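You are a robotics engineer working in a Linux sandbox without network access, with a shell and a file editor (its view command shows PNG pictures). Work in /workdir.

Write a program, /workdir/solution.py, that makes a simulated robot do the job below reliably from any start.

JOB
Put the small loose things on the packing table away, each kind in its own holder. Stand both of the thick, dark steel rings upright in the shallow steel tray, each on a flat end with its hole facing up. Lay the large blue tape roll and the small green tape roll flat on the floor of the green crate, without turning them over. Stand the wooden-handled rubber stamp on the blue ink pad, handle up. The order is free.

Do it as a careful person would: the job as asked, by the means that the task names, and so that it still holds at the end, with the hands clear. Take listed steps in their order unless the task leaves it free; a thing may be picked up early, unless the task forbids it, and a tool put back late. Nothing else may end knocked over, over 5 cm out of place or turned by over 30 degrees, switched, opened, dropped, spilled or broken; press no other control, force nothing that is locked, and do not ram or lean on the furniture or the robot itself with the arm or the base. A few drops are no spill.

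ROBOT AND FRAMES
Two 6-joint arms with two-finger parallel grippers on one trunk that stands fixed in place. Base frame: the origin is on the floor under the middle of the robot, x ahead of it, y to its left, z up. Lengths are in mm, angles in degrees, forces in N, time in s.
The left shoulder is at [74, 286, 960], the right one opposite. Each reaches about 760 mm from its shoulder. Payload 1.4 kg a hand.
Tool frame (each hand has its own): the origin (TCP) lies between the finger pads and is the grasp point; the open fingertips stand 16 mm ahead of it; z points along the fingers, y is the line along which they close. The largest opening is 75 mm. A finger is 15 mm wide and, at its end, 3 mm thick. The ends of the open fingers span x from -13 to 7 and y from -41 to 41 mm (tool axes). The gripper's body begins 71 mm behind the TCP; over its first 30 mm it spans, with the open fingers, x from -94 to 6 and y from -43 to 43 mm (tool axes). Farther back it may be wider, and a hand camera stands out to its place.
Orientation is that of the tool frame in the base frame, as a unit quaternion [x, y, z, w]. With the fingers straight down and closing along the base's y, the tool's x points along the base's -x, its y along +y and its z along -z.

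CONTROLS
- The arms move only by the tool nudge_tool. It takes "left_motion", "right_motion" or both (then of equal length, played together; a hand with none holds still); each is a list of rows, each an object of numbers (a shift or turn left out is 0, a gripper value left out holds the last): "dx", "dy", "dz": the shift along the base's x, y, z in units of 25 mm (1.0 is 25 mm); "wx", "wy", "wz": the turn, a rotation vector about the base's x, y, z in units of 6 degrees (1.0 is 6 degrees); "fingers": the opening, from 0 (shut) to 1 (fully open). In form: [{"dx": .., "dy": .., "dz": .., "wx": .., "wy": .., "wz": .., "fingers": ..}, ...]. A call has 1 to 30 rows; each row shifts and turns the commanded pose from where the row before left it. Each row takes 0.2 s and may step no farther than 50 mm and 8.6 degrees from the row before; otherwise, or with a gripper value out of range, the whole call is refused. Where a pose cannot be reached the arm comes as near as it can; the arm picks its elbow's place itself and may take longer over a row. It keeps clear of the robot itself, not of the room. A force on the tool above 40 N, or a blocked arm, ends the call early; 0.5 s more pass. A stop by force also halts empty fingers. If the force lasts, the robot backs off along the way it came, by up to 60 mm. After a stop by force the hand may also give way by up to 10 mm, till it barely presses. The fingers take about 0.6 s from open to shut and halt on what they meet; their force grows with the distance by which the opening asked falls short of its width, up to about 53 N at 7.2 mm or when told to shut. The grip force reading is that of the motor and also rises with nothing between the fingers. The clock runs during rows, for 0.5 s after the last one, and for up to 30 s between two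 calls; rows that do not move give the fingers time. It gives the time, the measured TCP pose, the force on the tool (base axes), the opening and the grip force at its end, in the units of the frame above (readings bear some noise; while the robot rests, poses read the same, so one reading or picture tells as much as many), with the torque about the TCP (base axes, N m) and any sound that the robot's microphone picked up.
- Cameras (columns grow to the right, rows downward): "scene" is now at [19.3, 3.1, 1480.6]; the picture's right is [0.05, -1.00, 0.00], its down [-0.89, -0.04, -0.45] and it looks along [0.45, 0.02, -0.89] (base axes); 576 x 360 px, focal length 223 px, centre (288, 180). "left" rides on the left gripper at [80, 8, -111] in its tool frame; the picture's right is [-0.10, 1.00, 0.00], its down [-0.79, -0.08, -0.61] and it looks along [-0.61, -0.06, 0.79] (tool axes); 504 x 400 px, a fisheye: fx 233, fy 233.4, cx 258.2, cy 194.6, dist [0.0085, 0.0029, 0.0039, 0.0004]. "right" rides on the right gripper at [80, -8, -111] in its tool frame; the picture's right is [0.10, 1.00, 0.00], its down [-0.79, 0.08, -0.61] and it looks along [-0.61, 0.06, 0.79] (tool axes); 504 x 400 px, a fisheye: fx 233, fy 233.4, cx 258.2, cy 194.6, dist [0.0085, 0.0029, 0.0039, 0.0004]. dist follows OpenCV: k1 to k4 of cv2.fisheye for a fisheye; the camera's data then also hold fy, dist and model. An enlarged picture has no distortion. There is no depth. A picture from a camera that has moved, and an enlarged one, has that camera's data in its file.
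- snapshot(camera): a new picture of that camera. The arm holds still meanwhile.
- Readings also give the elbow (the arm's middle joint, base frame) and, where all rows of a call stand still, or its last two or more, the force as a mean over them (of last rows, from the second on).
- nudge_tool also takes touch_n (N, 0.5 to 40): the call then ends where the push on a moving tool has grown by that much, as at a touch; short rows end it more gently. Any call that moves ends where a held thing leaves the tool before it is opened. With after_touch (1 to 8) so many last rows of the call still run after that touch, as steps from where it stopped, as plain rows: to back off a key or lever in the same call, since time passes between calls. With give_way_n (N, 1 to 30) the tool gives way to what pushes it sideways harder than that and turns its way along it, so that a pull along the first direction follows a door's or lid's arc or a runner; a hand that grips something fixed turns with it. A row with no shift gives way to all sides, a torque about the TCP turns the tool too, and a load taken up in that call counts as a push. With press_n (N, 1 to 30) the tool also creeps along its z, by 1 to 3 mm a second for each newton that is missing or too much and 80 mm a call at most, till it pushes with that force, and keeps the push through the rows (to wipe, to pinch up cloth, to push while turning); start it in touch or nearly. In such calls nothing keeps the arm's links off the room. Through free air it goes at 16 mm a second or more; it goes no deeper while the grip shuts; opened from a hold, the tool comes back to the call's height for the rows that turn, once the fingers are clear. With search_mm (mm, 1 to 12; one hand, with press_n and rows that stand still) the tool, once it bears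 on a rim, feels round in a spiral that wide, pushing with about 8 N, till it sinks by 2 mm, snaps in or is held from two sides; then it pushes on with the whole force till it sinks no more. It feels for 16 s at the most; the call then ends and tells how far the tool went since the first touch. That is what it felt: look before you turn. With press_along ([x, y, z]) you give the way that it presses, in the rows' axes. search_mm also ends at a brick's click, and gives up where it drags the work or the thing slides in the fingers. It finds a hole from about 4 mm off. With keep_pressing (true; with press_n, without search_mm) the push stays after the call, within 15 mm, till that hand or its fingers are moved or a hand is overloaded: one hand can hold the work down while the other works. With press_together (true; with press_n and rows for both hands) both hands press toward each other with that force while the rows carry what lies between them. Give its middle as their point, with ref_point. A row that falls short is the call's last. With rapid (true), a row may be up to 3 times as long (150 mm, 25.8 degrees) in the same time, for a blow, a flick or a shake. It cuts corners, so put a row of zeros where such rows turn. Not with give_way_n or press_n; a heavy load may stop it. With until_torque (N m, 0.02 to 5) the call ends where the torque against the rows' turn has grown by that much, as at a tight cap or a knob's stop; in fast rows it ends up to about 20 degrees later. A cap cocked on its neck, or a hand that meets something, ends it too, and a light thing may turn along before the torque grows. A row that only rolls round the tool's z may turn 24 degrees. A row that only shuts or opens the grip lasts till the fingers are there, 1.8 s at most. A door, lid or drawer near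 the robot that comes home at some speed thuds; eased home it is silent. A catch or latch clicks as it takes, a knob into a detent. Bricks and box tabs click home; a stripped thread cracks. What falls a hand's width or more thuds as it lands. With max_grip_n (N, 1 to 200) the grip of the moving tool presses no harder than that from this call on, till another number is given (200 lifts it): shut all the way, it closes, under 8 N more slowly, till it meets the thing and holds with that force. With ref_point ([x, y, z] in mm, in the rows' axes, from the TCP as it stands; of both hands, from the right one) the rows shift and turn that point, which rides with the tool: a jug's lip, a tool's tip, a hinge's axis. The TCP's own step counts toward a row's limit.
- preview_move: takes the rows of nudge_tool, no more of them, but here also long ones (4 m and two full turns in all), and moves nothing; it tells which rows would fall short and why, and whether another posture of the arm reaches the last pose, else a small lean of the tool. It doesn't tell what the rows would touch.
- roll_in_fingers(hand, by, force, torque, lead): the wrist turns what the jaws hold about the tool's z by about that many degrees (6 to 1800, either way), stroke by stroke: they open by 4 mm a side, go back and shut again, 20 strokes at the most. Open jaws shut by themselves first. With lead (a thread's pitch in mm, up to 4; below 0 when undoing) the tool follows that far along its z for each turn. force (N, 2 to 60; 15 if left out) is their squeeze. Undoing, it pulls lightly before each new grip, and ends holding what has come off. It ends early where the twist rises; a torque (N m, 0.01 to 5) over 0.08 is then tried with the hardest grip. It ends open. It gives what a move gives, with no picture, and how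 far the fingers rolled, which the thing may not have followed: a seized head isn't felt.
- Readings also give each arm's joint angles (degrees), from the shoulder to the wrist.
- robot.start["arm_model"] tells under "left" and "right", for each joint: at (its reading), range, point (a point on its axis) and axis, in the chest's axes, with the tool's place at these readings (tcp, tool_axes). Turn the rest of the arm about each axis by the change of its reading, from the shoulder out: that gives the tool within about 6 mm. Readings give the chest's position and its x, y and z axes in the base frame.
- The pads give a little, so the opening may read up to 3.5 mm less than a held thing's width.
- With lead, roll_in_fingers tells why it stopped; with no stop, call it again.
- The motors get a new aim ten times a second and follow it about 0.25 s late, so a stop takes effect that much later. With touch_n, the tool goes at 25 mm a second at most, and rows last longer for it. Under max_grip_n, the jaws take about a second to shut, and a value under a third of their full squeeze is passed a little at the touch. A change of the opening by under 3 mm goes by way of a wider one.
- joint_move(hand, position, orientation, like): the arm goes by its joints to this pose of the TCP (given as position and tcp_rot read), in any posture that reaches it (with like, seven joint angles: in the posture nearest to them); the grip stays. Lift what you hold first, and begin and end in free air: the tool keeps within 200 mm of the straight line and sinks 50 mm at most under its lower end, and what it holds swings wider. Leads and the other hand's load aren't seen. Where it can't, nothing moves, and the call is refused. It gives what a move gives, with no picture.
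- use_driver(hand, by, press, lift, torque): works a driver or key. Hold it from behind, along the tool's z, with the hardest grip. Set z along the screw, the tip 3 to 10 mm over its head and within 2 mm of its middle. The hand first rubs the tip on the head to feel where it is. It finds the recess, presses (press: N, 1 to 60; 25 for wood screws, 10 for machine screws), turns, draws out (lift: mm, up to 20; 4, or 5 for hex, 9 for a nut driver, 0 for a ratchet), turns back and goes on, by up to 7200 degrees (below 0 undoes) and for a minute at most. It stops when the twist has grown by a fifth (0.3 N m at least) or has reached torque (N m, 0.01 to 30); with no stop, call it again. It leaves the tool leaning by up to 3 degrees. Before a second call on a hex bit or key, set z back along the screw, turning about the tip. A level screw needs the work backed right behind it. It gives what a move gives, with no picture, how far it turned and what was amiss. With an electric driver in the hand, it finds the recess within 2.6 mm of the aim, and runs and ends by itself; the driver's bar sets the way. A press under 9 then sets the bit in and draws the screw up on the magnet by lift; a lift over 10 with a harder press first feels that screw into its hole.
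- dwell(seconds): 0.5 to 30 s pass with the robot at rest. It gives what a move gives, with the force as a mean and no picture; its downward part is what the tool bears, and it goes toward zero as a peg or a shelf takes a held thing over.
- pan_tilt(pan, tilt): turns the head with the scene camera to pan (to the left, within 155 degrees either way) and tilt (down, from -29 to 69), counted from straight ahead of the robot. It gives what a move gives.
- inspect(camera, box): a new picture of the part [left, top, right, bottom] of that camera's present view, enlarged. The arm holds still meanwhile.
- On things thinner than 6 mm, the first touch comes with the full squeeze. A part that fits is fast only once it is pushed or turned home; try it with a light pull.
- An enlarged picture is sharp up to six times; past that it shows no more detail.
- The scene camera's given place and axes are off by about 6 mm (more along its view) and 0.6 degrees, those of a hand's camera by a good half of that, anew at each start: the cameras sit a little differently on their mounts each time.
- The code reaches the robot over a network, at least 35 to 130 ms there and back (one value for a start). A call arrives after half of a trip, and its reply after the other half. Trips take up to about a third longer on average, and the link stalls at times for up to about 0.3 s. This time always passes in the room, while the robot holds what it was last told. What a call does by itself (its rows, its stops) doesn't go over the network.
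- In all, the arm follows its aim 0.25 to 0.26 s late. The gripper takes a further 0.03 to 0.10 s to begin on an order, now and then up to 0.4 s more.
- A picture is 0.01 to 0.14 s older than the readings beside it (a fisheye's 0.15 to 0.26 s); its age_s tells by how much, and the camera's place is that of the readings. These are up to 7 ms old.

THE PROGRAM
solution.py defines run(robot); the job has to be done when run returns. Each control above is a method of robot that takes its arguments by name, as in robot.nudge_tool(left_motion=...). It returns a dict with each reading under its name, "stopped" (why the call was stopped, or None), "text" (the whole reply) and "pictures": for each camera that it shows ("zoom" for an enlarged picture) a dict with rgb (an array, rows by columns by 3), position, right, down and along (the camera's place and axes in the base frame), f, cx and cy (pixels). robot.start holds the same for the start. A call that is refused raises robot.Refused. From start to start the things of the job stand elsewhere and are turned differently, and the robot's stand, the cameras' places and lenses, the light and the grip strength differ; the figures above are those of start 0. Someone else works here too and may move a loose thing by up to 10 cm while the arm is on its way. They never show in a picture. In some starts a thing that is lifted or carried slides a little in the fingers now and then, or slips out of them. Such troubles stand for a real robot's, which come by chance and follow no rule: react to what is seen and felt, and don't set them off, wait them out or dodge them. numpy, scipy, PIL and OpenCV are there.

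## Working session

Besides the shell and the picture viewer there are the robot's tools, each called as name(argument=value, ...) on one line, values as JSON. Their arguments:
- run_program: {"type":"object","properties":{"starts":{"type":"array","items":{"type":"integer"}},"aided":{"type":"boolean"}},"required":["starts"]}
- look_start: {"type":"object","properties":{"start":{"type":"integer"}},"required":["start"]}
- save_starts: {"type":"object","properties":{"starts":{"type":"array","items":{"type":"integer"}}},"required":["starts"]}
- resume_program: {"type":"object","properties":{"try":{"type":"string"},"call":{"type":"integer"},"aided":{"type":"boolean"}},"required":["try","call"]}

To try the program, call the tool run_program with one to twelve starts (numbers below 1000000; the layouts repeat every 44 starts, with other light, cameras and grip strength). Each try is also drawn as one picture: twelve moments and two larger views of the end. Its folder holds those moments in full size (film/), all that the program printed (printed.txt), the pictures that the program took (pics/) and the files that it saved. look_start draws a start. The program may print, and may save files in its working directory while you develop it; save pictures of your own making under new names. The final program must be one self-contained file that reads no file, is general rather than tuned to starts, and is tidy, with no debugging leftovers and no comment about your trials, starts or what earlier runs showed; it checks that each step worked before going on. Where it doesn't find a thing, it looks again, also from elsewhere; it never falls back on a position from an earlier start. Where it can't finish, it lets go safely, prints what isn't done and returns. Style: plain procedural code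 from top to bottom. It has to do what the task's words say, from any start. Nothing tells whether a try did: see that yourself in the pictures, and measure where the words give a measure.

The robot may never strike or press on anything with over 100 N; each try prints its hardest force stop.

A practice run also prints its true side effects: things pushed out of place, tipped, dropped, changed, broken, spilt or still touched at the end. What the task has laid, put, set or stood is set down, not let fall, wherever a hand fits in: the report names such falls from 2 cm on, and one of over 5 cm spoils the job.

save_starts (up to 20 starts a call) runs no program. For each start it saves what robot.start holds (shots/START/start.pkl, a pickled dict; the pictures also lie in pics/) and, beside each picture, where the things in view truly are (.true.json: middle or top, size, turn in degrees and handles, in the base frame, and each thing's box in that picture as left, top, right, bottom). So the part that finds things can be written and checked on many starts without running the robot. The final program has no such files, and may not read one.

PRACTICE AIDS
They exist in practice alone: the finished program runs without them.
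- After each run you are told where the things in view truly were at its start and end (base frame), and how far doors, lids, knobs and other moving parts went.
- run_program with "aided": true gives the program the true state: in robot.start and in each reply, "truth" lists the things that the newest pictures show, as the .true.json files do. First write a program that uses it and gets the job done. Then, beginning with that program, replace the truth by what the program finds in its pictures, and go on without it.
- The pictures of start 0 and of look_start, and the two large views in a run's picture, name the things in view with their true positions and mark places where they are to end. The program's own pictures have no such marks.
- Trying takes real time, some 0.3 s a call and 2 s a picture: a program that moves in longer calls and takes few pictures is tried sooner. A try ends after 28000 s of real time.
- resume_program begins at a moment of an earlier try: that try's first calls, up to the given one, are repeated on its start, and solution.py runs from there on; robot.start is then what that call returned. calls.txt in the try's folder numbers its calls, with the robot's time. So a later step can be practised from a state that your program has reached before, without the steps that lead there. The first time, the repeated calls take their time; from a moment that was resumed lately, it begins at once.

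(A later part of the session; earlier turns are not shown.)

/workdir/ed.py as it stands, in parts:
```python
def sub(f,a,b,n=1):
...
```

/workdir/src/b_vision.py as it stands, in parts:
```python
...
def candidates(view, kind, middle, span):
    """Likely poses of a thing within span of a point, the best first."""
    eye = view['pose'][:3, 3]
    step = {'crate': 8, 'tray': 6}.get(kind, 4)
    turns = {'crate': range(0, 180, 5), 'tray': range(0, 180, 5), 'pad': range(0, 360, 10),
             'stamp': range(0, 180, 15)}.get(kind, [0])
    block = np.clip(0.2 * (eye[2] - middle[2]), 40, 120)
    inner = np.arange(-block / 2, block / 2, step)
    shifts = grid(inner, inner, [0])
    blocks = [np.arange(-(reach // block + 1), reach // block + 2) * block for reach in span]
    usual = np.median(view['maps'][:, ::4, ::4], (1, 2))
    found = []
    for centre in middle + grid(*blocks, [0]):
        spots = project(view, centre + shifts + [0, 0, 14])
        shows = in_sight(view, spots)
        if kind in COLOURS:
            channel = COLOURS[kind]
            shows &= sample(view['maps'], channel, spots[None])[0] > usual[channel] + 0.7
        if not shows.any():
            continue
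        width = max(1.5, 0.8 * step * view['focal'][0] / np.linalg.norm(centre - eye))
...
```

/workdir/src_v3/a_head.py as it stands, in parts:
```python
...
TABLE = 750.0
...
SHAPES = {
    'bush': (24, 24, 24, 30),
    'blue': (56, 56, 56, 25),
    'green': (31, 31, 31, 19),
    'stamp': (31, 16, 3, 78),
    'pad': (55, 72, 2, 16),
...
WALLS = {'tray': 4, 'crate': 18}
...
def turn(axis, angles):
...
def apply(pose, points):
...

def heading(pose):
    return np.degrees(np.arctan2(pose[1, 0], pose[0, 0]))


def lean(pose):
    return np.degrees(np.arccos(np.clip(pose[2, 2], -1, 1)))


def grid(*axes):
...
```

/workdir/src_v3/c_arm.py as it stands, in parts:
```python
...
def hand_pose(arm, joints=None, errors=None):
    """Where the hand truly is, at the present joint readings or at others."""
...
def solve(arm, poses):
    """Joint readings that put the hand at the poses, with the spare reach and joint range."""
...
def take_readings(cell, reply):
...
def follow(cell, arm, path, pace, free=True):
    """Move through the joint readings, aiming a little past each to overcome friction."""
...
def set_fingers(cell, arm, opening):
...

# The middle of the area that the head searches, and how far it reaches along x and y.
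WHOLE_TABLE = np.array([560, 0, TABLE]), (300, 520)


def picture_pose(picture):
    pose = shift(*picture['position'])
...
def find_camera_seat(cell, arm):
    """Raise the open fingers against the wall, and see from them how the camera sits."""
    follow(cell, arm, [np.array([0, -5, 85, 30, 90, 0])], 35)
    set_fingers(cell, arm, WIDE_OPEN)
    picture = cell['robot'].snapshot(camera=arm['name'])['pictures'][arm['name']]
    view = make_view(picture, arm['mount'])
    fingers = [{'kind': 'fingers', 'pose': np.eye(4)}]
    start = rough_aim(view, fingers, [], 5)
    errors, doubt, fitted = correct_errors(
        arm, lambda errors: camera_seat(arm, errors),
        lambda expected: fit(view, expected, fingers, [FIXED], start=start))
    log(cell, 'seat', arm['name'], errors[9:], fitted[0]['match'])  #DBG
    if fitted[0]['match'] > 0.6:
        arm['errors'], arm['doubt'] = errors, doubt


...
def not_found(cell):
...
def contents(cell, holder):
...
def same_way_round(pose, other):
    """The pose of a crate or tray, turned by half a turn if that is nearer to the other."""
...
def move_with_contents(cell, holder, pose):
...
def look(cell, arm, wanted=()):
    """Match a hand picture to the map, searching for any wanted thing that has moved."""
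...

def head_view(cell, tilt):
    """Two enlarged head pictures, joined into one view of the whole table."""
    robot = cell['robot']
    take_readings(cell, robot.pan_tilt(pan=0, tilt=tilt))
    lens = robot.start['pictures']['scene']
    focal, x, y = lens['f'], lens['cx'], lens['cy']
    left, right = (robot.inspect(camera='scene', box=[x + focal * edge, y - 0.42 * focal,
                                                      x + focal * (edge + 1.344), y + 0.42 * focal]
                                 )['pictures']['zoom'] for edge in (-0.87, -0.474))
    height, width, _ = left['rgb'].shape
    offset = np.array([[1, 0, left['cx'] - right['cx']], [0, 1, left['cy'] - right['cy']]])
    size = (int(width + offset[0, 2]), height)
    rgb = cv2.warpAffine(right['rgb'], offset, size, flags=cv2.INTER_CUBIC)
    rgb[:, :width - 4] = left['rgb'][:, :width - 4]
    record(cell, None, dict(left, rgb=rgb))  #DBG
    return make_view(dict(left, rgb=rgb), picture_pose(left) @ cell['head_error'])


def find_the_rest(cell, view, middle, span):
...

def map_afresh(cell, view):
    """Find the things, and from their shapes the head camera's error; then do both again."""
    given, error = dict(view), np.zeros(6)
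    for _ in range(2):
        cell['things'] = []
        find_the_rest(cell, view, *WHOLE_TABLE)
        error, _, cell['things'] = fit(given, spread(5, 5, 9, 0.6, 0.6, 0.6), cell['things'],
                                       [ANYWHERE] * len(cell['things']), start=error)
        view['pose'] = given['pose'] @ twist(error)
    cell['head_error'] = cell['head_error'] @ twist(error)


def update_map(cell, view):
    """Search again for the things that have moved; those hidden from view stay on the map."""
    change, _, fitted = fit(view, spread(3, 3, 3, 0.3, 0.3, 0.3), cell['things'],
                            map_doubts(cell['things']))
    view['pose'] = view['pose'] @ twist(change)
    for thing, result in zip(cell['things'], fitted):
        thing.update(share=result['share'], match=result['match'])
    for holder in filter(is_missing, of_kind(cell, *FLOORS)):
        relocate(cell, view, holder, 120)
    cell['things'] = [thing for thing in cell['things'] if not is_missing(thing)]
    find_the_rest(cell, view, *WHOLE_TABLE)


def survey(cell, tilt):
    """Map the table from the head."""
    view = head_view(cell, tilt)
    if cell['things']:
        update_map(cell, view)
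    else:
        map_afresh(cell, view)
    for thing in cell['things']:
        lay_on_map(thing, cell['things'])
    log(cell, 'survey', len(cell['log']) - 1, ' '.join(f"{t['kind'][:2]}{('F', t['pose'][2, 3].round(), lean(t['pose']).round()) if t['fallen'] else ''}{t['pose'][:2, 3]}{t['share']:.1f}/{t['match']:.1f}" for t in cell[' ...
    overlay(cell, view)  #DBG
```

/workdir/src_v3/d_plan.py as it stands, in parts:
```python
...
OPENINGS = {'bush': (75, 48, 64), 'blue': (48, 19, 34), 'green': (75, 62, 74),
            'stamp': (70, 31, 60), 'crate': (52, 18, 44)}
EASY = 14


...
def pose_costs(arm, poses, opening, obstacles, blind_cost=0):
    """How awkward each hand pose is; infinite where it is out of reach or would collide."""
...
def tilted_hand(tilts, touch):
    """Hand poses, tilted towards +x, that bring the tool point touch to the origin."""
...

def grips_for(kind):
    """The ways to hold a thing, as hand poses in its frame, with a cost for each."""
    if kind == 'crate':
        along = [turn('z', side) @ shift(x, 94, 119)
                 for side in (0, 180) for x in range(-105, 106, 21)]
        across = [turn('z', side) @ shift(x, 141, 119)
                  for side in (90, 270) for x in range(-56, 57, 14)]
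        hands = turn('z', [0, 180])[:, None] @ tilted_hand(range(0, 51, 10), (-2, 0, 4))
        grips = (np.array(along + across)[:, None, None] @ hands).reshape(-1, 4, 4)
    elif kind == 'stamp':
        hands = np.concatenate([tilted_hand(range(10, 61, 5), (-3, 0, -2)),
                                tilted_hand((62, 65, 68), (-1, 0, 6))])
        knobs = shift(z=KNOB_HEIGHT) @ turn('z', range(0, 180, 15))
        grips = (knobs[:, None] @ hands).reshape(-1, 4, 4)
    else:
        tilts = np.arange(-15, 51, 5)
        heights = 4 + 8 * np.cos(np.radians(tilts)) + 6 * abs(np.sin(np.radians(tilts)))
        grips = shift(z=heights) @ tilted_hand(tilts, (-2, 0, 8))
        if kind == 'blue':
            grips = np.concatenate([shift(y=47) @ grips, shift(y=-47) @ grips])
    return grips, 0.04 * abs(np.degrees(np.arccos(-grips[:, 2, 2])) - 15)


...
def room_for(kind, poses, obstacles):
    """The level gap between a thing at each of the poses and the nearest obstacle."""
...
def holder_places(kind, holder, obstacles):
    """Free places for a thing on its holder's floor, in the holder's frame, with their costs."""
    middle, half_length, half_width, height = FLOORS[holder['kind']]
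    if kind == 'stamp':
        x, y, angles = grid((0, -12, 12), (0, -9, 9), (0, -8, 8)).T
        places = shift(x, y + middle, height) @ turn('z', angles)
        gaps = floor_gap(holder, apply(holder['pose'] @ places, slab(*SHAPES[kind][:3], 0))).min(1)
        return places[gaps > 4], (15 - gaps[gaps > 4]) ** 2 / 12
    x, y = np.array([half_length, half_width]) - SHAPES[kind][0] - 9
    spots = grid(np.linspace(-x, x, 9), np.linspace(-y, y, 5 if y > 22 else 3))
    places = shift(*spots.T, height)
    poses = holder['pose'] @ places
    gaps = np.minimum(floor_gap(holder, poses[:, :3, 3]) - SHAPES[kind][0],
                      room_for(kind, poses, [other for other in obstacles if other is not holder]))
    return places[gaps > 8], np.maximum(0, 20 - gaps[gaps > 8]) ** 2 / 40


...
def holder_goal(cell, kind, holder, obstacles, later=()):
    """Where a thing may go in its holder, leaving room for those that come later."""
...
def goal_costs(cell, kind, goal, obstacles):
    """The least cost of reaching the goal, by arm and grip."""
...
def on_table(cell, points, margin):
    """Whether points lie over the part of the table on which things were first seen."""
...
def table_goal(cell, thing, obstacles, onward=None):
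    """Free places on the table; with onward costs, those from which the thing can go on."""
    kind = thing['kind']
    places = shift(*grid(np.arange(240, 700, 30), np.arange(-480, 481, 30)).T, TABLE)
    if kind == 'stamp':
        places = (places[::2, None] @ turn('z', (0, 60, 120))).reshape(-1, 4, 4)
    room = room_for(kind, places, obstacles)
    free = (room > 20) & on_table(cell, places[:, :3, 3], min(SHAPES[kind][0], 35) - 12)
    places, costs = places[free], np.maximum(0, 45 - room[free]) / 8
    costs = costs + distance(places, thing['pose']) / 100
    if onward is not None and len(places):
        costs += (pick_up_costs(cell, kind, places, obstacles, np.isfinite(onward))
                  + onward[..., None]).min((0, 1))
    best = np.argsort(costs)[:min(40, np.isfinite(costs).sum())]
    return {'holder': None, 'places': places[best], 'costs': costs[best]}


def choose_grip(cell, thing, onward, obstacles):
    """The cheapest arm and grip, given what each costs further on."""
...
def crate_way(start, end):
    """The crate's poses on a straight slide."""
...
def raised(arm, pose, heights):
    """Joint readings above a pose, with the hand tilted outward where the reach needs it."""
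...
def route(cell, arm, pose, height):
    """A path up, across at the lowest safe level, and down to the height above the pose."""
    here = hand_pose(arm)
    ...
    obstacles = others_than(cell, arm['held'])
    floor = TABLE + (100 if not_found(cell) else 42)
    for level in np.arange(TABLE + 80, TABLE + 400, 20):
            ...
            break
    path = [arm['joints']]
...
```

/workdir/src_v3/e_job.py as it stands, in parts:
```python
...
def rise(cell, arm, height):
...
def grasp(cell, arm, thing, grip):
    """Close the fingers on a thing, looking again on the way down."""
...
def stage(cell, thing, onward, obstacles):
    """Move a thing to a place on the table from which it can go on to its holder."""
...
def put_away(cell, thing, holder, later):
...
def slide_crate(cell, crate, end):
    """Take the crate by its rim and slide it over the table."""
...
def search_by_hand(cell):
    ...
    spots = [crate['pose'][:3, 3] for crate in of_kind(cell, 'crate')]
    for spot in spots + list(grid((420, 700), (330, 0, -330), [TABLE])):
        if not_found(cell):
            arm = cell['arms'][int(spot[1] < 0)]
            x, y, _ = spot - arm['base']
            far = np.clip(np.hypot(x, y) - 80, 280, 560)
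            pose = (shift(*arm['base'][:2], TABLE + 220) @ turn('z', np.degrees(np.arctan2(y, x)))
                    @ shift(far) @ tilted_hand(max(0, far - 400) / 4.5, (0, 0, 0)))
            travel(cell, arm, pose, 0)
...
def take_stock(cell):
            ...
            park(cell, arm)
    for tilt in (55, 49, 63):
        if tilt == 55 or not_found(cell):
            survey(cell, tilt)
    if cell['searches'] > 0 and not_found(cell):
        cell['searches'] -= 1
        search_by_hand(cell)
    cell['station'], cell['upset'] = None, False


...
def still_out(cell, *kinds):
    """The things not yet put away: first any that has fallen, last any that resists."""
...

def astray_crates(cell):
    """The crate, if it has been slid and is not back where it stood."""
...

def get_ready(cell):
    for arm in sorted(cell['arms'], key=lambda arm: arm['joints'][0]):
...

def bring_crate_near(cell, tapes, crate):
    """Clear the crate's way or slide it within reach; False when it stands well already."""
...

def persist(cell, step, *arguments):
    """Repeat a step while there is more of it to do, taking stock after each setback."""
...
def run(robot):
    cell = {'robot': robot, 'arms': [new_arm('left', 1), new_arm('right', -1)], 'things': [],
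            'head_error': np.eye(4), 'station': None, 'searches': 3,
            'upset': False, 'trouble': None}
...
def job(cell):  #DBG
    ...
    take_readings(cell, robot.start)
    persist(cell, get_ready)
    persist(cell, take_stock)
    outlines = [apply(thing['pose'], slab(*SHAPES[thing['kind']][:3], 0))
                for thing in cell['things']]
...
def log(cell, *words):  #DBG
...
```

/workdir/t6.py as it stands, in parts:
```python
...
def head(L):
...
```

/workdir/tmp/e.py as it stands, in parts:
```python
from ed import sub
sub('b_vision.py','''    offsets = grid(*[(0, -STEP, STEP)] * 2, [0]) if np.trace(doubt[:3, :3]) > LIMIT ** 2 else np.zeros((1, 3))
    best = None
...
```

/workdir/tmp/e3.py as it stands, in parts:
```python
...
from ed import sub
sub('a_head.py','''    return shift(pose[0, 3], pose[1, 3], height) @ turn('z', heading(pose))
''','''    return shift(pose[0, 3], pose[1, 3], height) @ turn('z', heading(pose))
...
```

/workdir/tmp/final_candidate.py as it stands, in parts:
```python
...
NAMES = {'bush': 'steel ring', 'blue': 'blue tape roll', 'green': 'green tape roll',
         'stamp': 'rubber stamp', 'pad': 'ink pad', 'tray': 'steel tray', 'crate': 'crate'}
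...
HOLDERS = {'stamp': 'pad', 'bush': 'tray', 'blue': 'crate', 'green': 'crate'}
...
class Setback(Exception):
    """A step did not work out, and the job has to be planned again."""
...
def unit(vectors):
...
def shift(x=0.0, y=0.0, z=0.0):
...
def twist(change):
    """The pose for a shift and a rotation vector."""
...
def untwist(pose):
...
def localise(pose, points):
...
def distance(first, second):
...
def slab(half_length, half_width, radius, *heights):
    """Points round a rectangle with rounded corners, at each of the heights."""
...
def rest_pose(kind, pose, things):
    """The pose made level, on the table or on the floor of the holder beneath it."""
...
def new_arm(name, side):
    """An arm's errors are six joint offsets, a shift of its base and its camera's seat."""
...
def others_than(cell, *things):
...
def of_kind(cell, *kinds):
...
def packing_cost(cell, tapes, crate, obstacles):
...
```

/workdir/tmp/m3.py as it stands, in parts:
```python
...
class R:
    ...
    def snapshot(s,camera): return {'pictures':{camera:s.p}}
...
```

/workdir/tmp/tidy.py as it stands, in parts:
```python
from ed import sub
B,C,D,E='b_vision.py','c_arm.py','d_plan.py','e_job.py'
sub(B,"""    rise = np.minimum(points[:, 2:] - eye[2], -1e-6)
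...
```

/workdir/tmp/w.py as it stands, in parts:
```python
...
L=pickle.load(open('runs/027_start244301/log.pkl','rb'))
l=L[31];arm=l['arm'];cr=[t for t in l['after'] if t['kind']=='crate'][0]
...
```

View /workdir/tmp/g.png

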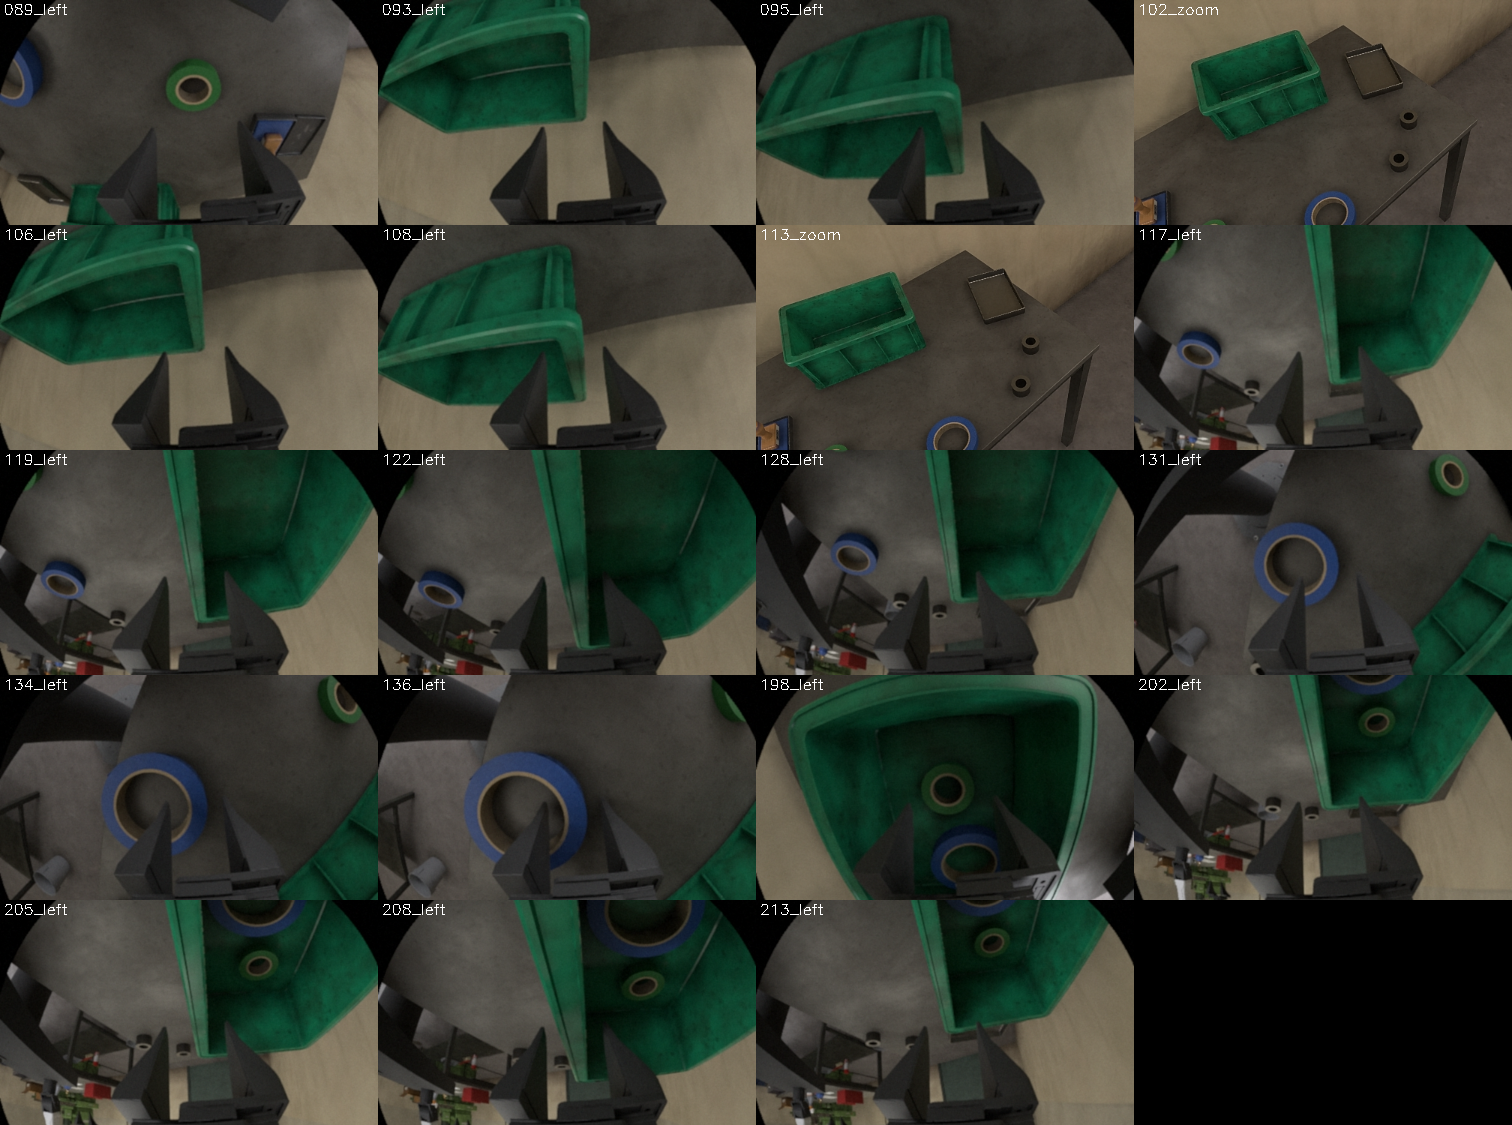

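```bash
cd /workdir && cat runs/0*/trace.txt | grep SETBACK | cut -d' ' -f3- | cut -c1-60 | sort | uniq -c | sort -rn | head -20; cat > tmp/reach.py <<'E'
import sys
exec(open('/workdir/show.py').read().split("if __name__")[0])
import os
lay={};errs={'left':[],'right':[]}
for f in sorted(glob.glob('runs/02[5-9]*/log.pkl')+glob.glob('runs/03*/log.pkl')+glob.glob('runs/01[89]*/log.pkl')+glob.glob('runs/02[01]*/log.pkl')):
    s=int(f.split('start')[1].split('/')[0]);L=pickle.load(open(f,'rb'))
    if len(L[0].get('after',[]))==8: lay[s%44]=L[0]['after']
    for n in errs:
        a=[l['arm']['errors'] for l in L if l['arm'] and l['arm']['name']==n]
        if len(a)>6: errs[n]+=[a[5],a[-1]]
pickle.dump((lay,errs),open('tmp/layerr.pkl','wb'));print(len(lay),sorted(set(range(44))-set(lay)),[len(e) for e in errs.values()])
E
OMP_NUM_THREADS=1 python3 tmp/reach.py; nproc; cat src/e_job.py | sed -n 215,240p
```

```text
     56 no way to move the blue tape roll
     28 no place for the steel ring is in reach
     25 no way to move the green tape roll
     17 the blue tape roll has been moved
      9 test drop
      8 the green tape roll has been moved
      4 the blue tape roll is not to be seen
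      4 the blue tape roll did not get down
      3 stopped in row 9 (right hand): the held thing left the tool;
      2 the steel ring has been moved
      2 the green tape roll is not to be seen
      2 stopped in row 9 (left hand): the held thing left the tool; 
      2 stopped in row 10 (left hand): the held thing left the tool;
      1 the fingers did not get round the green tape roll
      1 the fingers did not get round the crate
      1 the crate is not to be seen
      1 the blue tape roll has slipped out
      1 stopped in row 8 (left hand): the held thing left the tool; 
      1 stopped in row 28 (right hand): the held thing left the tool
      1 stopped in row 2 (right hand): the held thing left the tool;
41 [40, 42, 43] [152, 240]
2
        carry(cell, thing, goal, onward)


def slide_crate(cell, crate, end):
    """Take the crate by its rim and slide it over the table."""
    cost, arm, grip = choose_crate_grip(cell, crate_way(crate['pose'], end),
                                        others_than(cell, crate, *contents(cell, crate)))
    log(cell, 'SLIDE', crate['pose'][:2, 3], heading(crate['pose']), end[:2, 3], cost, grip[:3, 3])  #DBG
    if np.isinf(cost):
        raise Setback('no way to slide the crate')
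    grasp(cell, arm, crate, grip)
    cell.setdefault('home', crate['pose'])
    grip = between(crate['pose'], hand_pose(arm))
    try:
        follow(cell, arm, solve(arm, crate_way(crate['pose'], end)[1:] @ grip)[0], 10, free=False)
    finally:
        reached = hand_pose(arm) @ np.linalg.inv(grip)
        move_with_contents(cell, crate, rest_pose('crate', reached, []))
    log(cell, 'slid', arm['opening'], untwist(between(end @ grip, hand_pose(arm))), arm['force'])  #DBG
    set_fingers(cell, arm, OPENINGS['crate'][2])
    rise(cell, arm, 85)
    look(cell, arm, [crate])
    log(cell, 'crate', untwist(between(end, crate['pose'])))  #DBG


# ---------------------------------------------------------------- taking stock
```

```bash
cd /workdir && cat > tmp/reach2.py <<'E'
import sys
exec(open('/workdir/show.py').read().split("if __name__")[0])
lay,errs=pickle.load(open('tmp/layerr.pkl','rb'))
rng=np.random.default_rng(0)
for s in sorted(lay):
    things=lay[s];out=[]
    pad=[t for t in things if t['kind']=='pad'][0];tray=[t for t in things if t['kind']=='tray'][0]
    r=lambda p:round(min(np.linalg.norm(p[:2]-[60,300*k]) for k in(1,-1)))
    rp,rt=r((pad['pose']@shift(0,-36))[:3,3]),r(tray['pose'][:3,3])
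    if rp<620 and rt<600: continue
    for k in range(12):
        arms=[new_arm('left',1),new_arm('right',-1)]
        if k:
            for a in arms: a['errors']=errs[a['name']][rng.integers(len(errs[a['name']]))]
        cell={'things':things,'arms':arms}
        b=of_kind(cell,'bush');st=of_kind(cell,'stamp')
        out.append((packing_cost(cell,st,pad,others_than(cell,pad,*st)),packing_cost(cell,b,tray,others_than(cell,tray,*b))))
    o=np.array(out);print(s,'pad',rp,np.sort(o[:,0])[[0,6,-2,-1]],'tray',rt,np.sort(o[:,1])[[0,6,-3,-2,-1]],flush=True)
E
OMP_NUM_THREADS=1 timeout 550 python3 tmp/reach2.py
```

```text
0 pad 648 [1.2 1.2 1.4 1.5] tray 634 [2.4 2.5 3.2 3.3 3.3]
4 pad 728 [2.1 2.3 4.9 6.2] tray 640 [2.3 2.5 2.5 2.9 3.4]
6 pad 558 [0.2 0.5 0.6 0.6] tray 610 [1.7 2.2 2.5 2.5 2.6]
9 pad 675 [1.4 1.6 1.7 1.9] tray 590 [1.8 2.  2.  2.1 2.1]
14 pad 696 [1.6 1.9 2.  2. ] tray 638 [2.3 2.7 3.3 3.6 3.7]
16 pad 642 [1.1 1.3 1.6 1.7] tray 634 [2.4 2.5 2.8 3.1 3.3]
19 pad 601 [0.9 0.9 1.  1. ] tray 620 [2.  2.4 2.5 3.3 4. ]
20 pad 722 [2.  2.3 3.4 4.5] tray 662 [3.4 3.9 4.  4.1 4.4]
25 pad 606 [0.8 0.9 1.  1.1] tray 607 [1.8 1.9 2.1 2.5 2.8]
30 pad 613 [0.9 1.  1.1 1.1] tray 651 [4.3 5.1 5.6 5.8 7.5]
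33 pad 608 [0.8 0.9 1.1 1.1] tray 654 [3.2 3.4 3.7 3.7 5.4]
35 pad 626 [1.1 1.2 1.2 1.4] tray 536 [0.5 0.7 0.7 0.8 0.8]
41 pad 395 [0.  0.1 0.1 0.1] tray 744 [40.6  inf  inf  inf  inf]
```

```bash
cd /workdir && cp -r src src_v4 && grep -h -A12 '"steel tray"' shots/41/pics/000_scene.true.json | tr -d ' \n' | cut -c1-400; echo; cat ed.py; cat > tmp/ch1.py <<'E'
from ed import sub
# ---- facing
sub('a_head.py','''def lean(pose):''','''def bearing(point):
    return np.degrees(np.arctan2(point[1], point[0]))


def lean(pose):''')
sub('a_head.py','''def heading(pose):
    return np.degrees(np.arctan2(pose[1, 0], pose[0, 0]))


def bearing(point):
    return np.degrees(np.arctan2(point[1], point[0]))
''','''def bearing(vector):
    return np.degrees(np.arctan2(vector[1], vector[0]))


def heading(pose):
    return bearing(pose[:, 0])
''')
sub('b_vision.py','''    """Likely poses of a thing within span of a point, the best first."""
    eye = view['pose'][:3, 3]
''','''    """Likely poses of a thing within span (outward, sideways) of a point, the best first."""
    eye, axes = view['pose'][:3, 3], turn('z', bearing(middle))[:3, :3].T
''')
sub('b_vision.py',"shifts = grid(inner, inner, [0])","shifts = grid(inner, inner, [0]) @ axes")
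sub('b_vision.py',"for centre in middle + grid(*blocks, [0]):","for centre in middle + grid(*blocks, [0]) @ axes:")
sub('c_arm.py','''# The middle of the area that the head searches, and how far it reaches along x and y.
WHOLE_TABLE = np.array([560, 0, TABLE]), (300, 520)


''','')
sub('c_arm.py','''def head_view(cell, tilt):
    """Two enlarged head pictures, joined into one view of the whole table."""
    robot = cell['robot']
    take_readings(cell, robot.pan_tilt(pan=0, tilt=tilt))
''','''def head_view(cell, pan, tilt):
    """Two enlarged head pictures, joined into one view of the whole table."""
    robot = cell['robot']
    take_readings(cell, robot.pan_tilt(pan=float(pan), tilt=tilt))
''')
sub('c_arm.py','''def map_afresh(cell, view):''','''def map_afresh(cell, view, area):''')
sub('c_arm.py','''        find_the_rest(cell, view, *WHOLE_TABLE)
        error''','''        find_the_rest(cell, view, *area)
        error''')
sub('c_arm.py','def update_map(cell, view):','def update_map(cell, view, area):')
sub('c_arm.py','find_the_rest(cell, view, *WHOLE_TABLE)','find_the_rest(cell, view, *area)')
sub('c_arm.py','''def survey(cell, tilt):
    """Map the table from the head."""
    view = head_view(cell, tilt)
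    if cell['things']:
        update_map(cell, view)
    else:
        map_afresh(cell, view)
''','''def survey(cell, pan, tilt):
    """Map the table from the head."""
    view = head_view(cell, pan, tilt)
    area = (turn('z', pan) @ shift(560, 0, TABLE))[:3, 3], (300, 520)
    if cell['things']:
        update_map(cell, view, area)
    else:
        map_afresh(cell, view, area)
''')
sub('e_job.py','''    for spot in spots + list(grid((420, 700), (330, 0, -330), [TABLE])):
''','''    spots += list(apply(turn('z', cell['facing']), grid((420, 700), (330, 0, -330), [TABLE])))
    for spot in spots:
''')
sub('e_job.py','''            x, y, _ = spot - arm['base']
            far = np.clip(np.hypot(x, y) - 80, 280, 560)
            pose = (shift(*arm['base'][:2], TABLE + 220) @ turn('z', np.degrees(np.arctan2(y, x)))
''','''            way = (spot - arm['base'])[:2]
            far = np.clip(np.linalg.norm(way) - 80, 280, 560)
            pose = (shift(*arm['base'][:2], TABLE + 220) @ turn('z', bearing(way))
''')
sub('e_job.py','''    for tilt in (55, 49, 63):
        if tilt == 55 or not_found(cell):
            survey(cell, tilt)
''','''    for pan, tilt in ((0, 55), (0, 49), (0, 63), (30, 55), (-30, 55)):
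        survey(cell, cell['facing'] + pan, tilt)
        if not not_found(cell):
            break
''')
sub('e_job.py','''    cell['station'], cell['upset'] = None, False
''','''    for holder in of_kind(cell, *WALLS):
        cell['homes'].setdefault(holder['kind'], holder['pose'])
    cell['stations'], cell['upset'] = {}, False
''')
sub('e_job.py','''def bring_crate_near(''','''def face_things(cell):
    """Turn the head towards the middle of the things; False once it faces them."""
    cell['things'] = []
    survey(cell, cell['facing'], 55)
    bearings = [bearing(thing['pose'][:3, 3]) for thing in cell['things']]
    if not bearings or abs((min(bearings) + max(bearings)) / 2 - cell['facing']) < 15:
        return False
    cell['facing'] = (min(bearings) + max(bearings)) / 2
    return True


def bring_crate_near(''')
sub('e_job.py',"""'head_error': np.eye(4), 'station': None, 'searches': 3,""","""'head_error': np.eye(4), 'facing': 0, 'homes': {}, 'stations': {}, 'searches': 3,""")
sub('e_job.py','''    persist(cell, get_ready)
''','''    persist(cell, get_ready)
    persist(cell, face_things)
''')
sub('d_plan.py',"np.arange(-480, 481, 30)","np.arange(-600, 601, 30)")
sub('d_plan.py',"floor = TABLE + (100 if not_found(cell) else 42)","floor = TABLE + max([42] + [SHAPES[kind][3] + 75 for kind in not_found(cell)])")
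E
PYTHONPATH=. python3 tmp/ch1.py; sed -n '/^def crate_way/,/^def raised/p' src/d_plan.py; sed -n '/^def astray_crates/,/^def persist/p' src/e_job.py | grep -c .; sed -n '/^def run/,$p' src/e_job.py
```

```text
{"time_s":0.0,"things":[{"name":"steelbush","centre":[582.0,13.0,765.0],"size":[48.0,48.0,30.0],"yaw":-60.0,"tilt":0,"foot_top_z":[750.0,780.0],"box":[338,192,352,208]},{"name":"steeltray","top":[782.0,127.0,753.0],"size":[186.0,116.0],"yaw":22.0},{"name":"steelbush","centre":[448.0,37.0,765.0],"size":[48.0,48.0,30.0],"yaw":-25.0,"tilt":0,"foot_top_z":[750.0,780.0],"box":[322,220,338,237]},{"name"

def sub(f,a,b,n=1):
    f='/workdir/src/'+f;s=open(f).read();assert a in s,(f,a);open(f,'w').write(s.replace(a,b) if n==0 else s.replace(a,b,n))
def crate_way(start, end):
    """The crate's poses on a straight slide."""
    change = untwist(between(start, end))
    count = int(np.linalg.norm(change[:3]) / 20) + 2
    return np.array([start @ twist(share * change) for share in np.linspace(0, 1, count)])


def choose_crate_grip(cell, way, obstacles):
    """The cheapest arm and grip on the crate's rim for sliding it along a way."""
    grips, extra = grips_for('crate')
    costs = np.array([np.max([pose_costs(arm, pose @ grips, OPENINGS['crate'][0],
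                                         obstacles + [{'kind': 'crate', 'pose': pose}])
                              for pose in way[[0, len(way) // 2, -1]]], 0) for arm in cell['arms']])
    pull = unit(localise(way[0], way[-1][:3, 3]))
    costs += extra + abs(np.cross(grips[:, :3, 3], pull)[:, 2]) / 30
    side, index = np.unravel_index(costs.argmin(), costs.shape)
    return costs.min(), cell['arms'][side], grips[index]


def packing_cost(cell, tapes, crate, obstacles):
    goal = holder_goal(cell, tapes[0]['kind'], crate, obstacles + [crate], tapes[1:])
    return goal_costs(cell, tapes[0]['kind'], goal, obstacles + [crate]).min() / len(tapes)


def choose_station(cell, tapes, crate):
    """Where the crate should stand, so that a hand can lay the tapes on its floor."""
    inside = [thing for thing in contents(cell, crate) if not thing['fallen']]
    obstacles = others_than(cell, crate, *tapes, *inside)
    best, best_cost = crate['pose'], packing_cost(cell, tapes, crate, obstacles + inside)
    log(cell, 'station in place', best_cost)  #DBG
    towards = [np.arctan2(*(arm['base'] - crate['pose'][:3, 3])[1::-1]) for arm in cell['arms']]
    for length in range(30, 271, 30):
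        slide_cost = 3 + length / 60
        if best_cost < max(slide_cost + 4, 9):
            break
        for angle in np.unique(np.round(np.add.outer(towards, (-0.45, 0, 0.45)) % (2 * np.pi), 2)):
            move = shift(length * np.cos(angle), length * np.sin(angle))
            way = crate_way(crate['pose'], move @ crate['pose'])
            if (any(room_for(other['kind'], other['pose'][None], [dict(crate, pose=pose)]) < min(
                    12, room_for(other['kind'], other['pose'][None], [crate]) - 1)
                    for other in obstacles for pose in way)
                    or not on_table(cell, apply(way[-1], slab(142, 95, 14, 0)), -45).all()):
                continue
            moved = [dict(thing, pose=move @ thing['pose']) for thing in inside]
            slid = dict(crate, pose=way[-1])
            cost = slide_cost + packing_cost(cell, tapes, slid, obstacles + moved)
            if cost < best_cost:
                cost += max(0, choose_crate_grip(cell, way, obstacles)[0] - 6)
            if cost < best_cost:
                best, best_cost = way[-1], cost
    log(cell, 'station', (best - crate['pose'])[:2, 3], best_cost)  #DBG
    return best


def raised(arm, pose, heights):
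57
def run(robot):
    cell = {'robot': robot, 'arms': [new_arm('left', 1), new_arm('right', -1)], 'things': [],
            'head_error': np.eye(4), 'facing': 0, 'homes': {}, 'stations': {}, 'searches': 3,
            'upset': False, 'trouble': None}
    cell['log'], cell['moves'] = [], []  #DBG
    try: job(cell)  #DBG
    finally: pickle.dump(cell['log'], open('log.pkl', 'wb')); pickle.dump(cell['moves'], open('moves.pkl', 'wb'))  #DBG
def job(cell):  #DBG
    robot = cell['robot']  #DBG
    take_readings(cell, robot.start)
    persist(cell, get_ready)
    persist(cell, face_things)
    persist(cell, take_stock)
    outlines = [apply(thing['pose'], slab(*SHAPES[thing['kind']][:3], 0))
                for thing in cell['things']]
    for _ in range(3):
        if outlines and unfinished(cell):
            cell['table'] = cv2.convexHull(np.vstack(outlines)[:, :2].astype(np.float32))
            for holder in ('pad', 'tray', 'crate'):
                persist(cell, fill_holder, holder)
            persist(cell, return_crate)
            persist(cell, take_stock)
    if unfinished(cell):
        print('Not done: %s. Last trouble: %s.' % (', '.join(unfinished(cell)), cell['trouble']))
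    else:
        print('Everything is put away.')
def log(cell, *words):  #DBG
    open('trace.txt', 'a').write(' '.join(str(round(w, 2) if isinstance(w, float) else w) for w in (cell.get('t', 0), *words)) + '\n')  #DBG
def record(cell, arm, picture):  #DBG
    import copy  #DBG
    cell['log'].append(copy.deepcopy(dict(arm=arm, picture=picture, things=cell['things'], head_error=cell['head_error'])))  #DBG
def overlay(cell, view):  #DBG
    import copy  #DBG
    cell['log'][-1].update(copy.deepcopy(dict(after=cell['things'], pose=view['pose'], blind=view['blind'])))  #DBG
```

```bash
cd /workdir && cat > tmp/ch2.py <<'E'
from ed import sub
import re
def between(f,a,b,new):
    f='/workdir/src/'+f;s=open(f).read();i=s.index(a);j=s.index(b,i);open(f,'w').write(s[:i]+new+s[j:])
sub('d_plan.py',"""'stamp': (70, 31, 60), 'crate': (52, 18, 44)}
EASY = 14
""","""'stamp': (70, 31, 60), 'tray': (32, 3, 26), 'crate': (52, 18, 44)}
# Costs that are put up with before a thing is first moved to a better place.
EASY = 14
EASY_TO_FILL = {'tray': 15, 'crate': 9}
""")
sub('d_plan.py','''    elif kind == 'stamp':
        hands = np.concatenate(''','''    elif kind == 'tray':
        along = [turn('z', side) @ shift(x, 63) for side in (0, 180) for x in range(-80, 81, 20)]
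        across = [turn('z', side) @ shift(x, 98) for side in (90, 270) for x in range(-45, 46, 15)]
        hands = turn('z', [0, 180])[:, None] @ shift(z=4) @ low_hands(np.arange(0, 51, 5))
        grips = (np.array(along + across)[:, None, None] @ hands).reshape(-1, 4, 4)
    elif kind == 'stamp':
        hands = np.concatenate(''')
sub('d_plan.py','''        tilts = np.arange(-15, 51, 5)
        heights = 4 + 8 * np.cos(np.radians(tilts)) + 6 * abs(np.sin(np.radians(tilts)))
        grips = shift(z=heights) @ tilted_hand(tilts, (-2, 0, 8))
''','''        grips = low_hands(np.arange(-15, 51, 5))
''')
sub('d_plan.py','''def grips_for(kind):''','''def low_hands(tilts):
    """Tilted hand poses with the fingertips just above the origin."""
    heights = 4 + 8 * np.cos(np.radians(tilts)) + 6 * abs(np.sin(np.radians(tilts)))
    return shift(z=heights) @ tilted_hand(tilts, (-2, 0, 8))


def grips_for(kind):''')
sub('d_plan.py','''    return places[gaps > 8], np.maximum(0, 20 - gaps[gaps > 8]) ** 2 / 40
''','''    if holder['kind'] == 'tray' and 'gripped_at' in holder:
        gaps = np.minimum(gaps, distance(places, holder['gripped_at']) - SHAPES[kind][0] - 28)
    return places[gaps > 8], np.maximum(0, 20 - gaps[gaps > 8]) ** 2 / 40
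''')
between('d_plan.py','def crate_way(','def raised(','''def slide_way(start, end):
    """A holder's poses on a straight slide."""
    change = untwist(between(start, end))
    count = int(np.linalg.norm(change[:3]) / 20) + 2
    return np.array([start @ twist(share * change) for share in np.linspace(0, 1, count)])


def slid_to(cell, holder, pose):
    """Copies of a holder and of what lies in it, as they are once it stands at the pose."""
    return [dict(thing, pose=pose @ between(holder['pose'], thing['pose']))
            for thing in [holder] + contents(cell, holder) if not thing['fallen']]


def is_in_way(thing, holder, way):
    room = [room_for(thing['kind'], thing['pose'][None], [dict(holder, pose=pose)])[0]
            for pose in way]
    return min(room) < min(12, room[0] - 1)


def choose_rim_grip(cell, holder, way):
    """The cheapest arm and grip on a holder's rim for sliding it along a way."""
    grips, extra = grips_for(holder['kind'])
    obstacles = [thing for thing in others_than(cell, holder, *contents(cell, holder))
                 if not is_in_way(thing, holder, way)]
    costs = np.array([np.max([pose_costs(arm, pose @ grips, OPENINGS[holder['kind']][0],
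                                         obstacles + slid_to(cell, holder, pose))
                              for pose in [*way[:-1:3], way[-1]]], 0) for arm in cell['arms']])
    pull = unit(localise(way[0], way[-1][:3, 3]))
    costs += extra + abs(np.cross(grips[:, :3, 3], pull)[:, 2]) / 30
    side, index = np.unravel_index(costs.argmin(), costs.shape)
    return costs.min(), cell['arms'][side], grips[index]


def packing_cost(cell, things, holder, obstacles):
    goal = holder_goal(cell, things[0]['kind'], holder, obstacles, things[1:])
    return goal_costs(cell, things[0]['kind'], goal, obstacles).min() / len(things)


def choose_station(cell, things, holder):
    """Where the tray or crate should stand, so that a hand can set the things on its floor."""
    obstacles = others_than(cell, holder, *things, *contents(cell, holder))
    best = holder['pose']
    best_cost = packing_cost(cell, things, holder, obstacles + slid_to(cell, holder, best))
    log(cell, 'station in place', holder['kind'], best_cost)  #DBG
    if best_cost < EASY_TO_FILL[holder['kind']]:
        return best
    towards = [np.radians(bearing(arm['base'] - best[:3, 3])) for arm in cell['arms']]
    outline_points = slab(*SHAPES[holder['kind']][:3], 0)
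    for length in range(30, 271, 30):
        slide_cost = 3 + length / 60
        if best_cost < max(slide_cost + 4, 9):
            break
        for angle in np.unique(np.round(np.add.outer(towards, (-0.45, 0, 0.45)) % (2 * np.pi), 2)):
            end = shift(length * np.cos(angle), length * np.sin(angle)) @ holder['pose']
            way = slide_way(holder['pose'], end)
            if (any(is_in_way(other, holder, way) for other in obstacles)
                    or not on_table(cell, apply(end, outline_points), -55).all()):
                continue
            slid = slid_to(cell, holder, end)
            cost = slide_cost + packing_cost(cell, things, slid[0], obstacles + slid)
            if cost < best_cost:
                cost += max(0, choose_rim_grip(cell, holder, way)[0] - 6)
            if cost < best_cost:
                best, best_cost = end, cost
    log(cell, 'station', (best - holder['pose'])[:2, 3], best_cost)  #DBG
    return best


''')
between('e_job.py','def slide_crate(','# ---------------------------------------------------------------- taking stock','''def slide(cell, holder, end):
    """Take the tray or crate by its rim and slide it over the table."""
    cost, arm, grip = choose_rim_grip(cell, holder, slide_way(holder['pose'], end))
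    log(cell, 'SLIDE', holder['kind'], holder['pose'][:2, 3], heading(holder['pose']), end[:2, 3], cost, grip[:3, 3])  #DBG
    if np.isinf(cost):
        raise Setback('no way to slide the %s' % NAMES[holder['kind']])
    grasp(cell, arm, holder, grip)
    grip = holder['gripped_at'] = between(holder['pose'], hand_pose(arm))
    try:
        follow(cell, arm, solve(arm, slide_way(holder['pose'], end)[1:] @ grip)[0], 10, free=False)
    finally:
        reached = hand_pose(arm) @ np.linalg.inv(grip)
        move_with_contents(cell, holder, rest_pose(holder['kind'], reached, []))
    log(cell, 'slid', arm['opening'], untwist(between(end @ grip, hand_pose(arm))), arm['force'])  #DBG
    set_fingers(cell, arm, OPENINGS[holder['kind']][2])
    rise(cell, arm, 85)
    look(cell, arm, [holder])
    log(cell, 'holder', untwist(between(end, holder['pose'])))  #DBG


''')
between('e_job.py','def astray_crates(','def get_ready(','''def home_of(cell, holder):
    return same_way_round(cell['homes'].setdefault(holder['kind'], holder['pose']), holder['pose'])


def astray(cell, *kinds):
    """The holders of these kinds that don't stand where they were first seen."""
    return [holder for holder in of_kind(cell, *kinds)
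            if (abs(untwist(between(home_of(cell, holder), holder['pose'])))
                > [20, 20, 99, 99, 99, 10]).any()]


def unfinished(cell):
    return (['%s not found' % NAMES[kind] for kind in not_found(cell)]
            + ['%s not put away' % NAMES[thing['kind']] for thing in still_out(cell, *HOLDERS)]
            + ['%s not in its place' % NAMES[holder['kind']] for holder in astray(cell, *WALLS)])


''')
sub('e_job.py',"same_way_round(cell['homes'].setdefault(holder['kind'], holder['pose']), holder['pose'])","same_way_round(cell['homes'].get(holder['kind'], holder['pose']), holder['pose'])")
between('e_job.py','def bring_crate_near(','def persist(','''def bring_near(cell, things, holder):
    """Clear a holder's way or slide it within reach; False when it stands well already."""
    if holder['kind'] not in cell['stations']:
        cell['stations'][holder['kind']] = choose_station(cell, things, holder)
    station = cell['stations'][holder['kind']]
    if distance(holder['pose'], station) < 15:
        return False
    way = slide_way(holder['pose'], station)
    passing = [dict(holder, pose=pose) for pose in way]
    for index, thing in enumerate(things):
        obstacles = others_than(cell, holder, thing) + passing[-1:]
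        later = things[:index] + things[index + 1:]
        goal = holder_goal(cell, thing['kind'], passing[-1], obstacles, later)
        onward = goal_costs(cell, thing['kind'], goal, obstacles)
        awkward = choose_grip(cell, thing, onward, obstacles)[0] > onward.min() + EASY
        in_the_way = room_for(thing['kind'], thing['pose'][None], passing) < 12
        if in_the_way or (awkward and 'staged' not in thing):
            stage(cell, thing, onward, obstacles + passing[:-1:3])
            return True
    del cell['stations'][holder['kind']]
    slide(cell, holder, station)
    return True


def fill_holder(cell, kind):
    """Do the next step towards filling a holder; False when none is left."""
    things = still_out(cell, *[other for other in HOLDERS if HOLDERS[other] == kind])
    if not things or not of_kind(cell, kind):
        return False
    holder, = of_kind(cell, kind)
    if kind not in WALLS or not bring_near(cell, things, holder):
        put_away(cell, things[0], holder, things[1:])
    return True


def return_holder(cell, kind):
    for holder in astray(cell, kind):
        slide(cell, holder, home_of(cell, holder))
    return bool(astray(cell, kind))


''')
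sub('e_job.py','''            for holder in ('pad', 'tray', 'crate'):
                persist(cell, fill_holder, holder)
            persist(cell, return_crate)
''','''            for holder in ('pad', 'tray', 'crate'):
                persist(cell, fill_holder, holder)
                persist(cell, return_holder, holder)
''')
# measure how long the arm takes to come to rest
sub('c_arm.py','''    picture = cell['robot'].snapshot(camera=arm['name'])['pictures'][arm['name']]
    moved =''','''    seq = []  #DBG
    for wait in (0.8, 1.2):  #DBG
        seq.append(cell['robot'].snapshot(camera=arm['name'])['pictures'][arm['name']]); take_readings(cell, cell['robot'].dwell(seconds=wait))  #DBG
    picture = cell['robot'].snapshot(camera=arm['name'])['pictures'][arm['name']]
    g = lambda p: cv2.cvtColor(p['rgb'], cv2.COLOR_RGB2GRAY)[20:170, 90:410]  #DBG
    pts = cv2.goodFeaturesToTrack(g(picture), 60, 0.05, 6)  #DBG
    if pts is not None: log(cell, 'CREEP', arm['joints'], *[np.median((cv2.calcOpticalFlowPyrLK(g(picture), g(p), pts, None, winSize=(31, 31), maxLevel=3)[0] - pts)[:, 0], 0) for p in seq])  #DBG
    moved =''')
E
PYTHONPATH=. python3 tmp/ch2.py && python3 build.py && cat > tmp/d46.py <<'E'
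import sys
exec(open('show.py').read().split("if __name__")[0])
def log(cell,*w): print(*w)
lay,errs=pickle.load(open('tmp/layerr.pkl','rb'))
L=pickle.load(open('runs/032_start41/log.pkl','rb'))
things=L[7]['after'];rng=np.random.default_rng(1)
for k in range(14):
    arms=[new_arm('left',1),new_arm('right',-1)]
    if k==1: arms[0]['errors']=L[6]['arm']['errors']
    if k==2: arms[0]['errors']=L[40]['arm']['errors']
    if k>2:
        for a in arms: a['errors']=errs[a['name']][rng.integers(len(errs[a['name']]))]
    cell={'things':things,'arms':arms}
    cell['table']=cv2.convexHull(np.vstack([apply(t['pose'],slab(*SHAPES[t['kind']][:3],0)) for t in things])[:,:2].astype(np.float32))
    tray=of_kind(cell,'tray')[0];b=of_kind(cell,'bush')
    t0=time.time();st=choose_station(cell,b,tray)
    if distance(st,tray['pose'])>1:
        c,a,g=choose_rim_grip(cell,tray,slide_way(tray['pose'],st));print('   grip',round(c,1),a['name'],g[:3,3],np.degrees(np.arccos(-g[2,2])).round(),solve(a,tray['pose']@g),round(time.time()-t0,1))
E
OMP_NUM_THREADS=1 python3 tmp/d46.py
```

```text
1693 lines
station in place tray inf
station [-179.3  -15.9] 17.560839044208237
   grip 16.3 left [-67.4  63.   21.3] 50.0 (array([ 17.6,  77.1,  38.7,  21.6, 119.2,  28. ]), np.float64(12.200560413461062), np.float64(24.730023319225474)) 5.6
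station in place tray inf
station [0. 0.] inf
station in place tray inf
station [0. 0.] inf
station in place tray inf
station [0. 0.] inf
station in place tray inf
station [-179.3  -15.9] 16.873416051098527
   grip 15.6 left [-67.4  63.   21.3] 50.0 (array([ 17.3,  76.8,  40.1,  21.1, 120.2,  29.2]), np.float64(13.83326644201378), np.float64(26.063809655078565)) 5.8
station in place tray inf
station [-149.4  -13.2] 14.548438334518442
   grip 13.5 left [-47.4  63.   21.3] 50.0 (array([ 17. ,  80.8,  30.9,  23.2, 119.1,  27.7]), np.float64(6.1344283238365165), np.float64(16.87527886201855)) 6.3
station in place tray inf
station [-179.3  -15.9] 17.02008243287751
   grip 15.8 left [-67.4  63.   21.3] 50.0 (array([ 19.3,  76.5,  39.6,  18.9, 120.4,  28.5]), np.float64(13.468120890462899), np.float64(25.613003842743197)) 6.5
station in place tray inf
station [-149.4  -13.2] 15.793313996635586
   grip 14.6 left [-67.4  63.   21.3] 50.0 (array([ 19. ,  74.9,  42.7,  17.4, 120.1,  27.9]), np.float64(16.82580090585168), np.float64(28.724044999686626)) 6.4
station in place tray inf
station [-149.4  -13.2] 13.468101349914871
   grip 12.4 left [-47.4  63.   21.3] 50.0 (array([ 15.9,  79.6,  33.4,  20.9, 118.5,  26.6]), np.float64(7.639155965842633), np.float64(19.430941802280593)) 6.4
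station in place tray inf
station [-149.4  -13.2] 10.732390150840637
   grip 9.7 left [-47.4  63.   21.3] 50.0 (array([ 17.9,  76.2,  40.1,  18. , 121.5,  27.3]), np.float64(12.701302584721986), np.float64(26.12717285610328)) 4.5
station in place tray inf
station [0. 0.] inf
station in place tray inf
station [-149.4  -13.2] 14.534855342875794
   grip 13.4 left [-47.4  63.   21.3] 50.0 (array([ 17.2,  80.2,  31.7,  23.3, 117.7,  29.6]), np.float64(6.231568414573417), np.float64(17.729589600003543)) 6.1
station in place tray inf
station [-149.4  -13.2] 15.690521499376413
   grip 14.5 left [-67.4  63.   21.3] 50.0 (array([ 17. ,  74.7,  43.5,  19.8, 117.7,  33.2]), np.float64(17.240940917604462), np.float64(29.466328268074733)) 6.3
station in place tray inf
station [-179.3  -15.9] 10.74933409598501
   grip 9.7 left [-47.4  63.   21.3] 50.0 (array([ 15.2,  76.8,  39.3,  21. , 116.2,  31.4]), np.float64(12.478860233901969), np.float64(25.330475229669908)) 4.8
```

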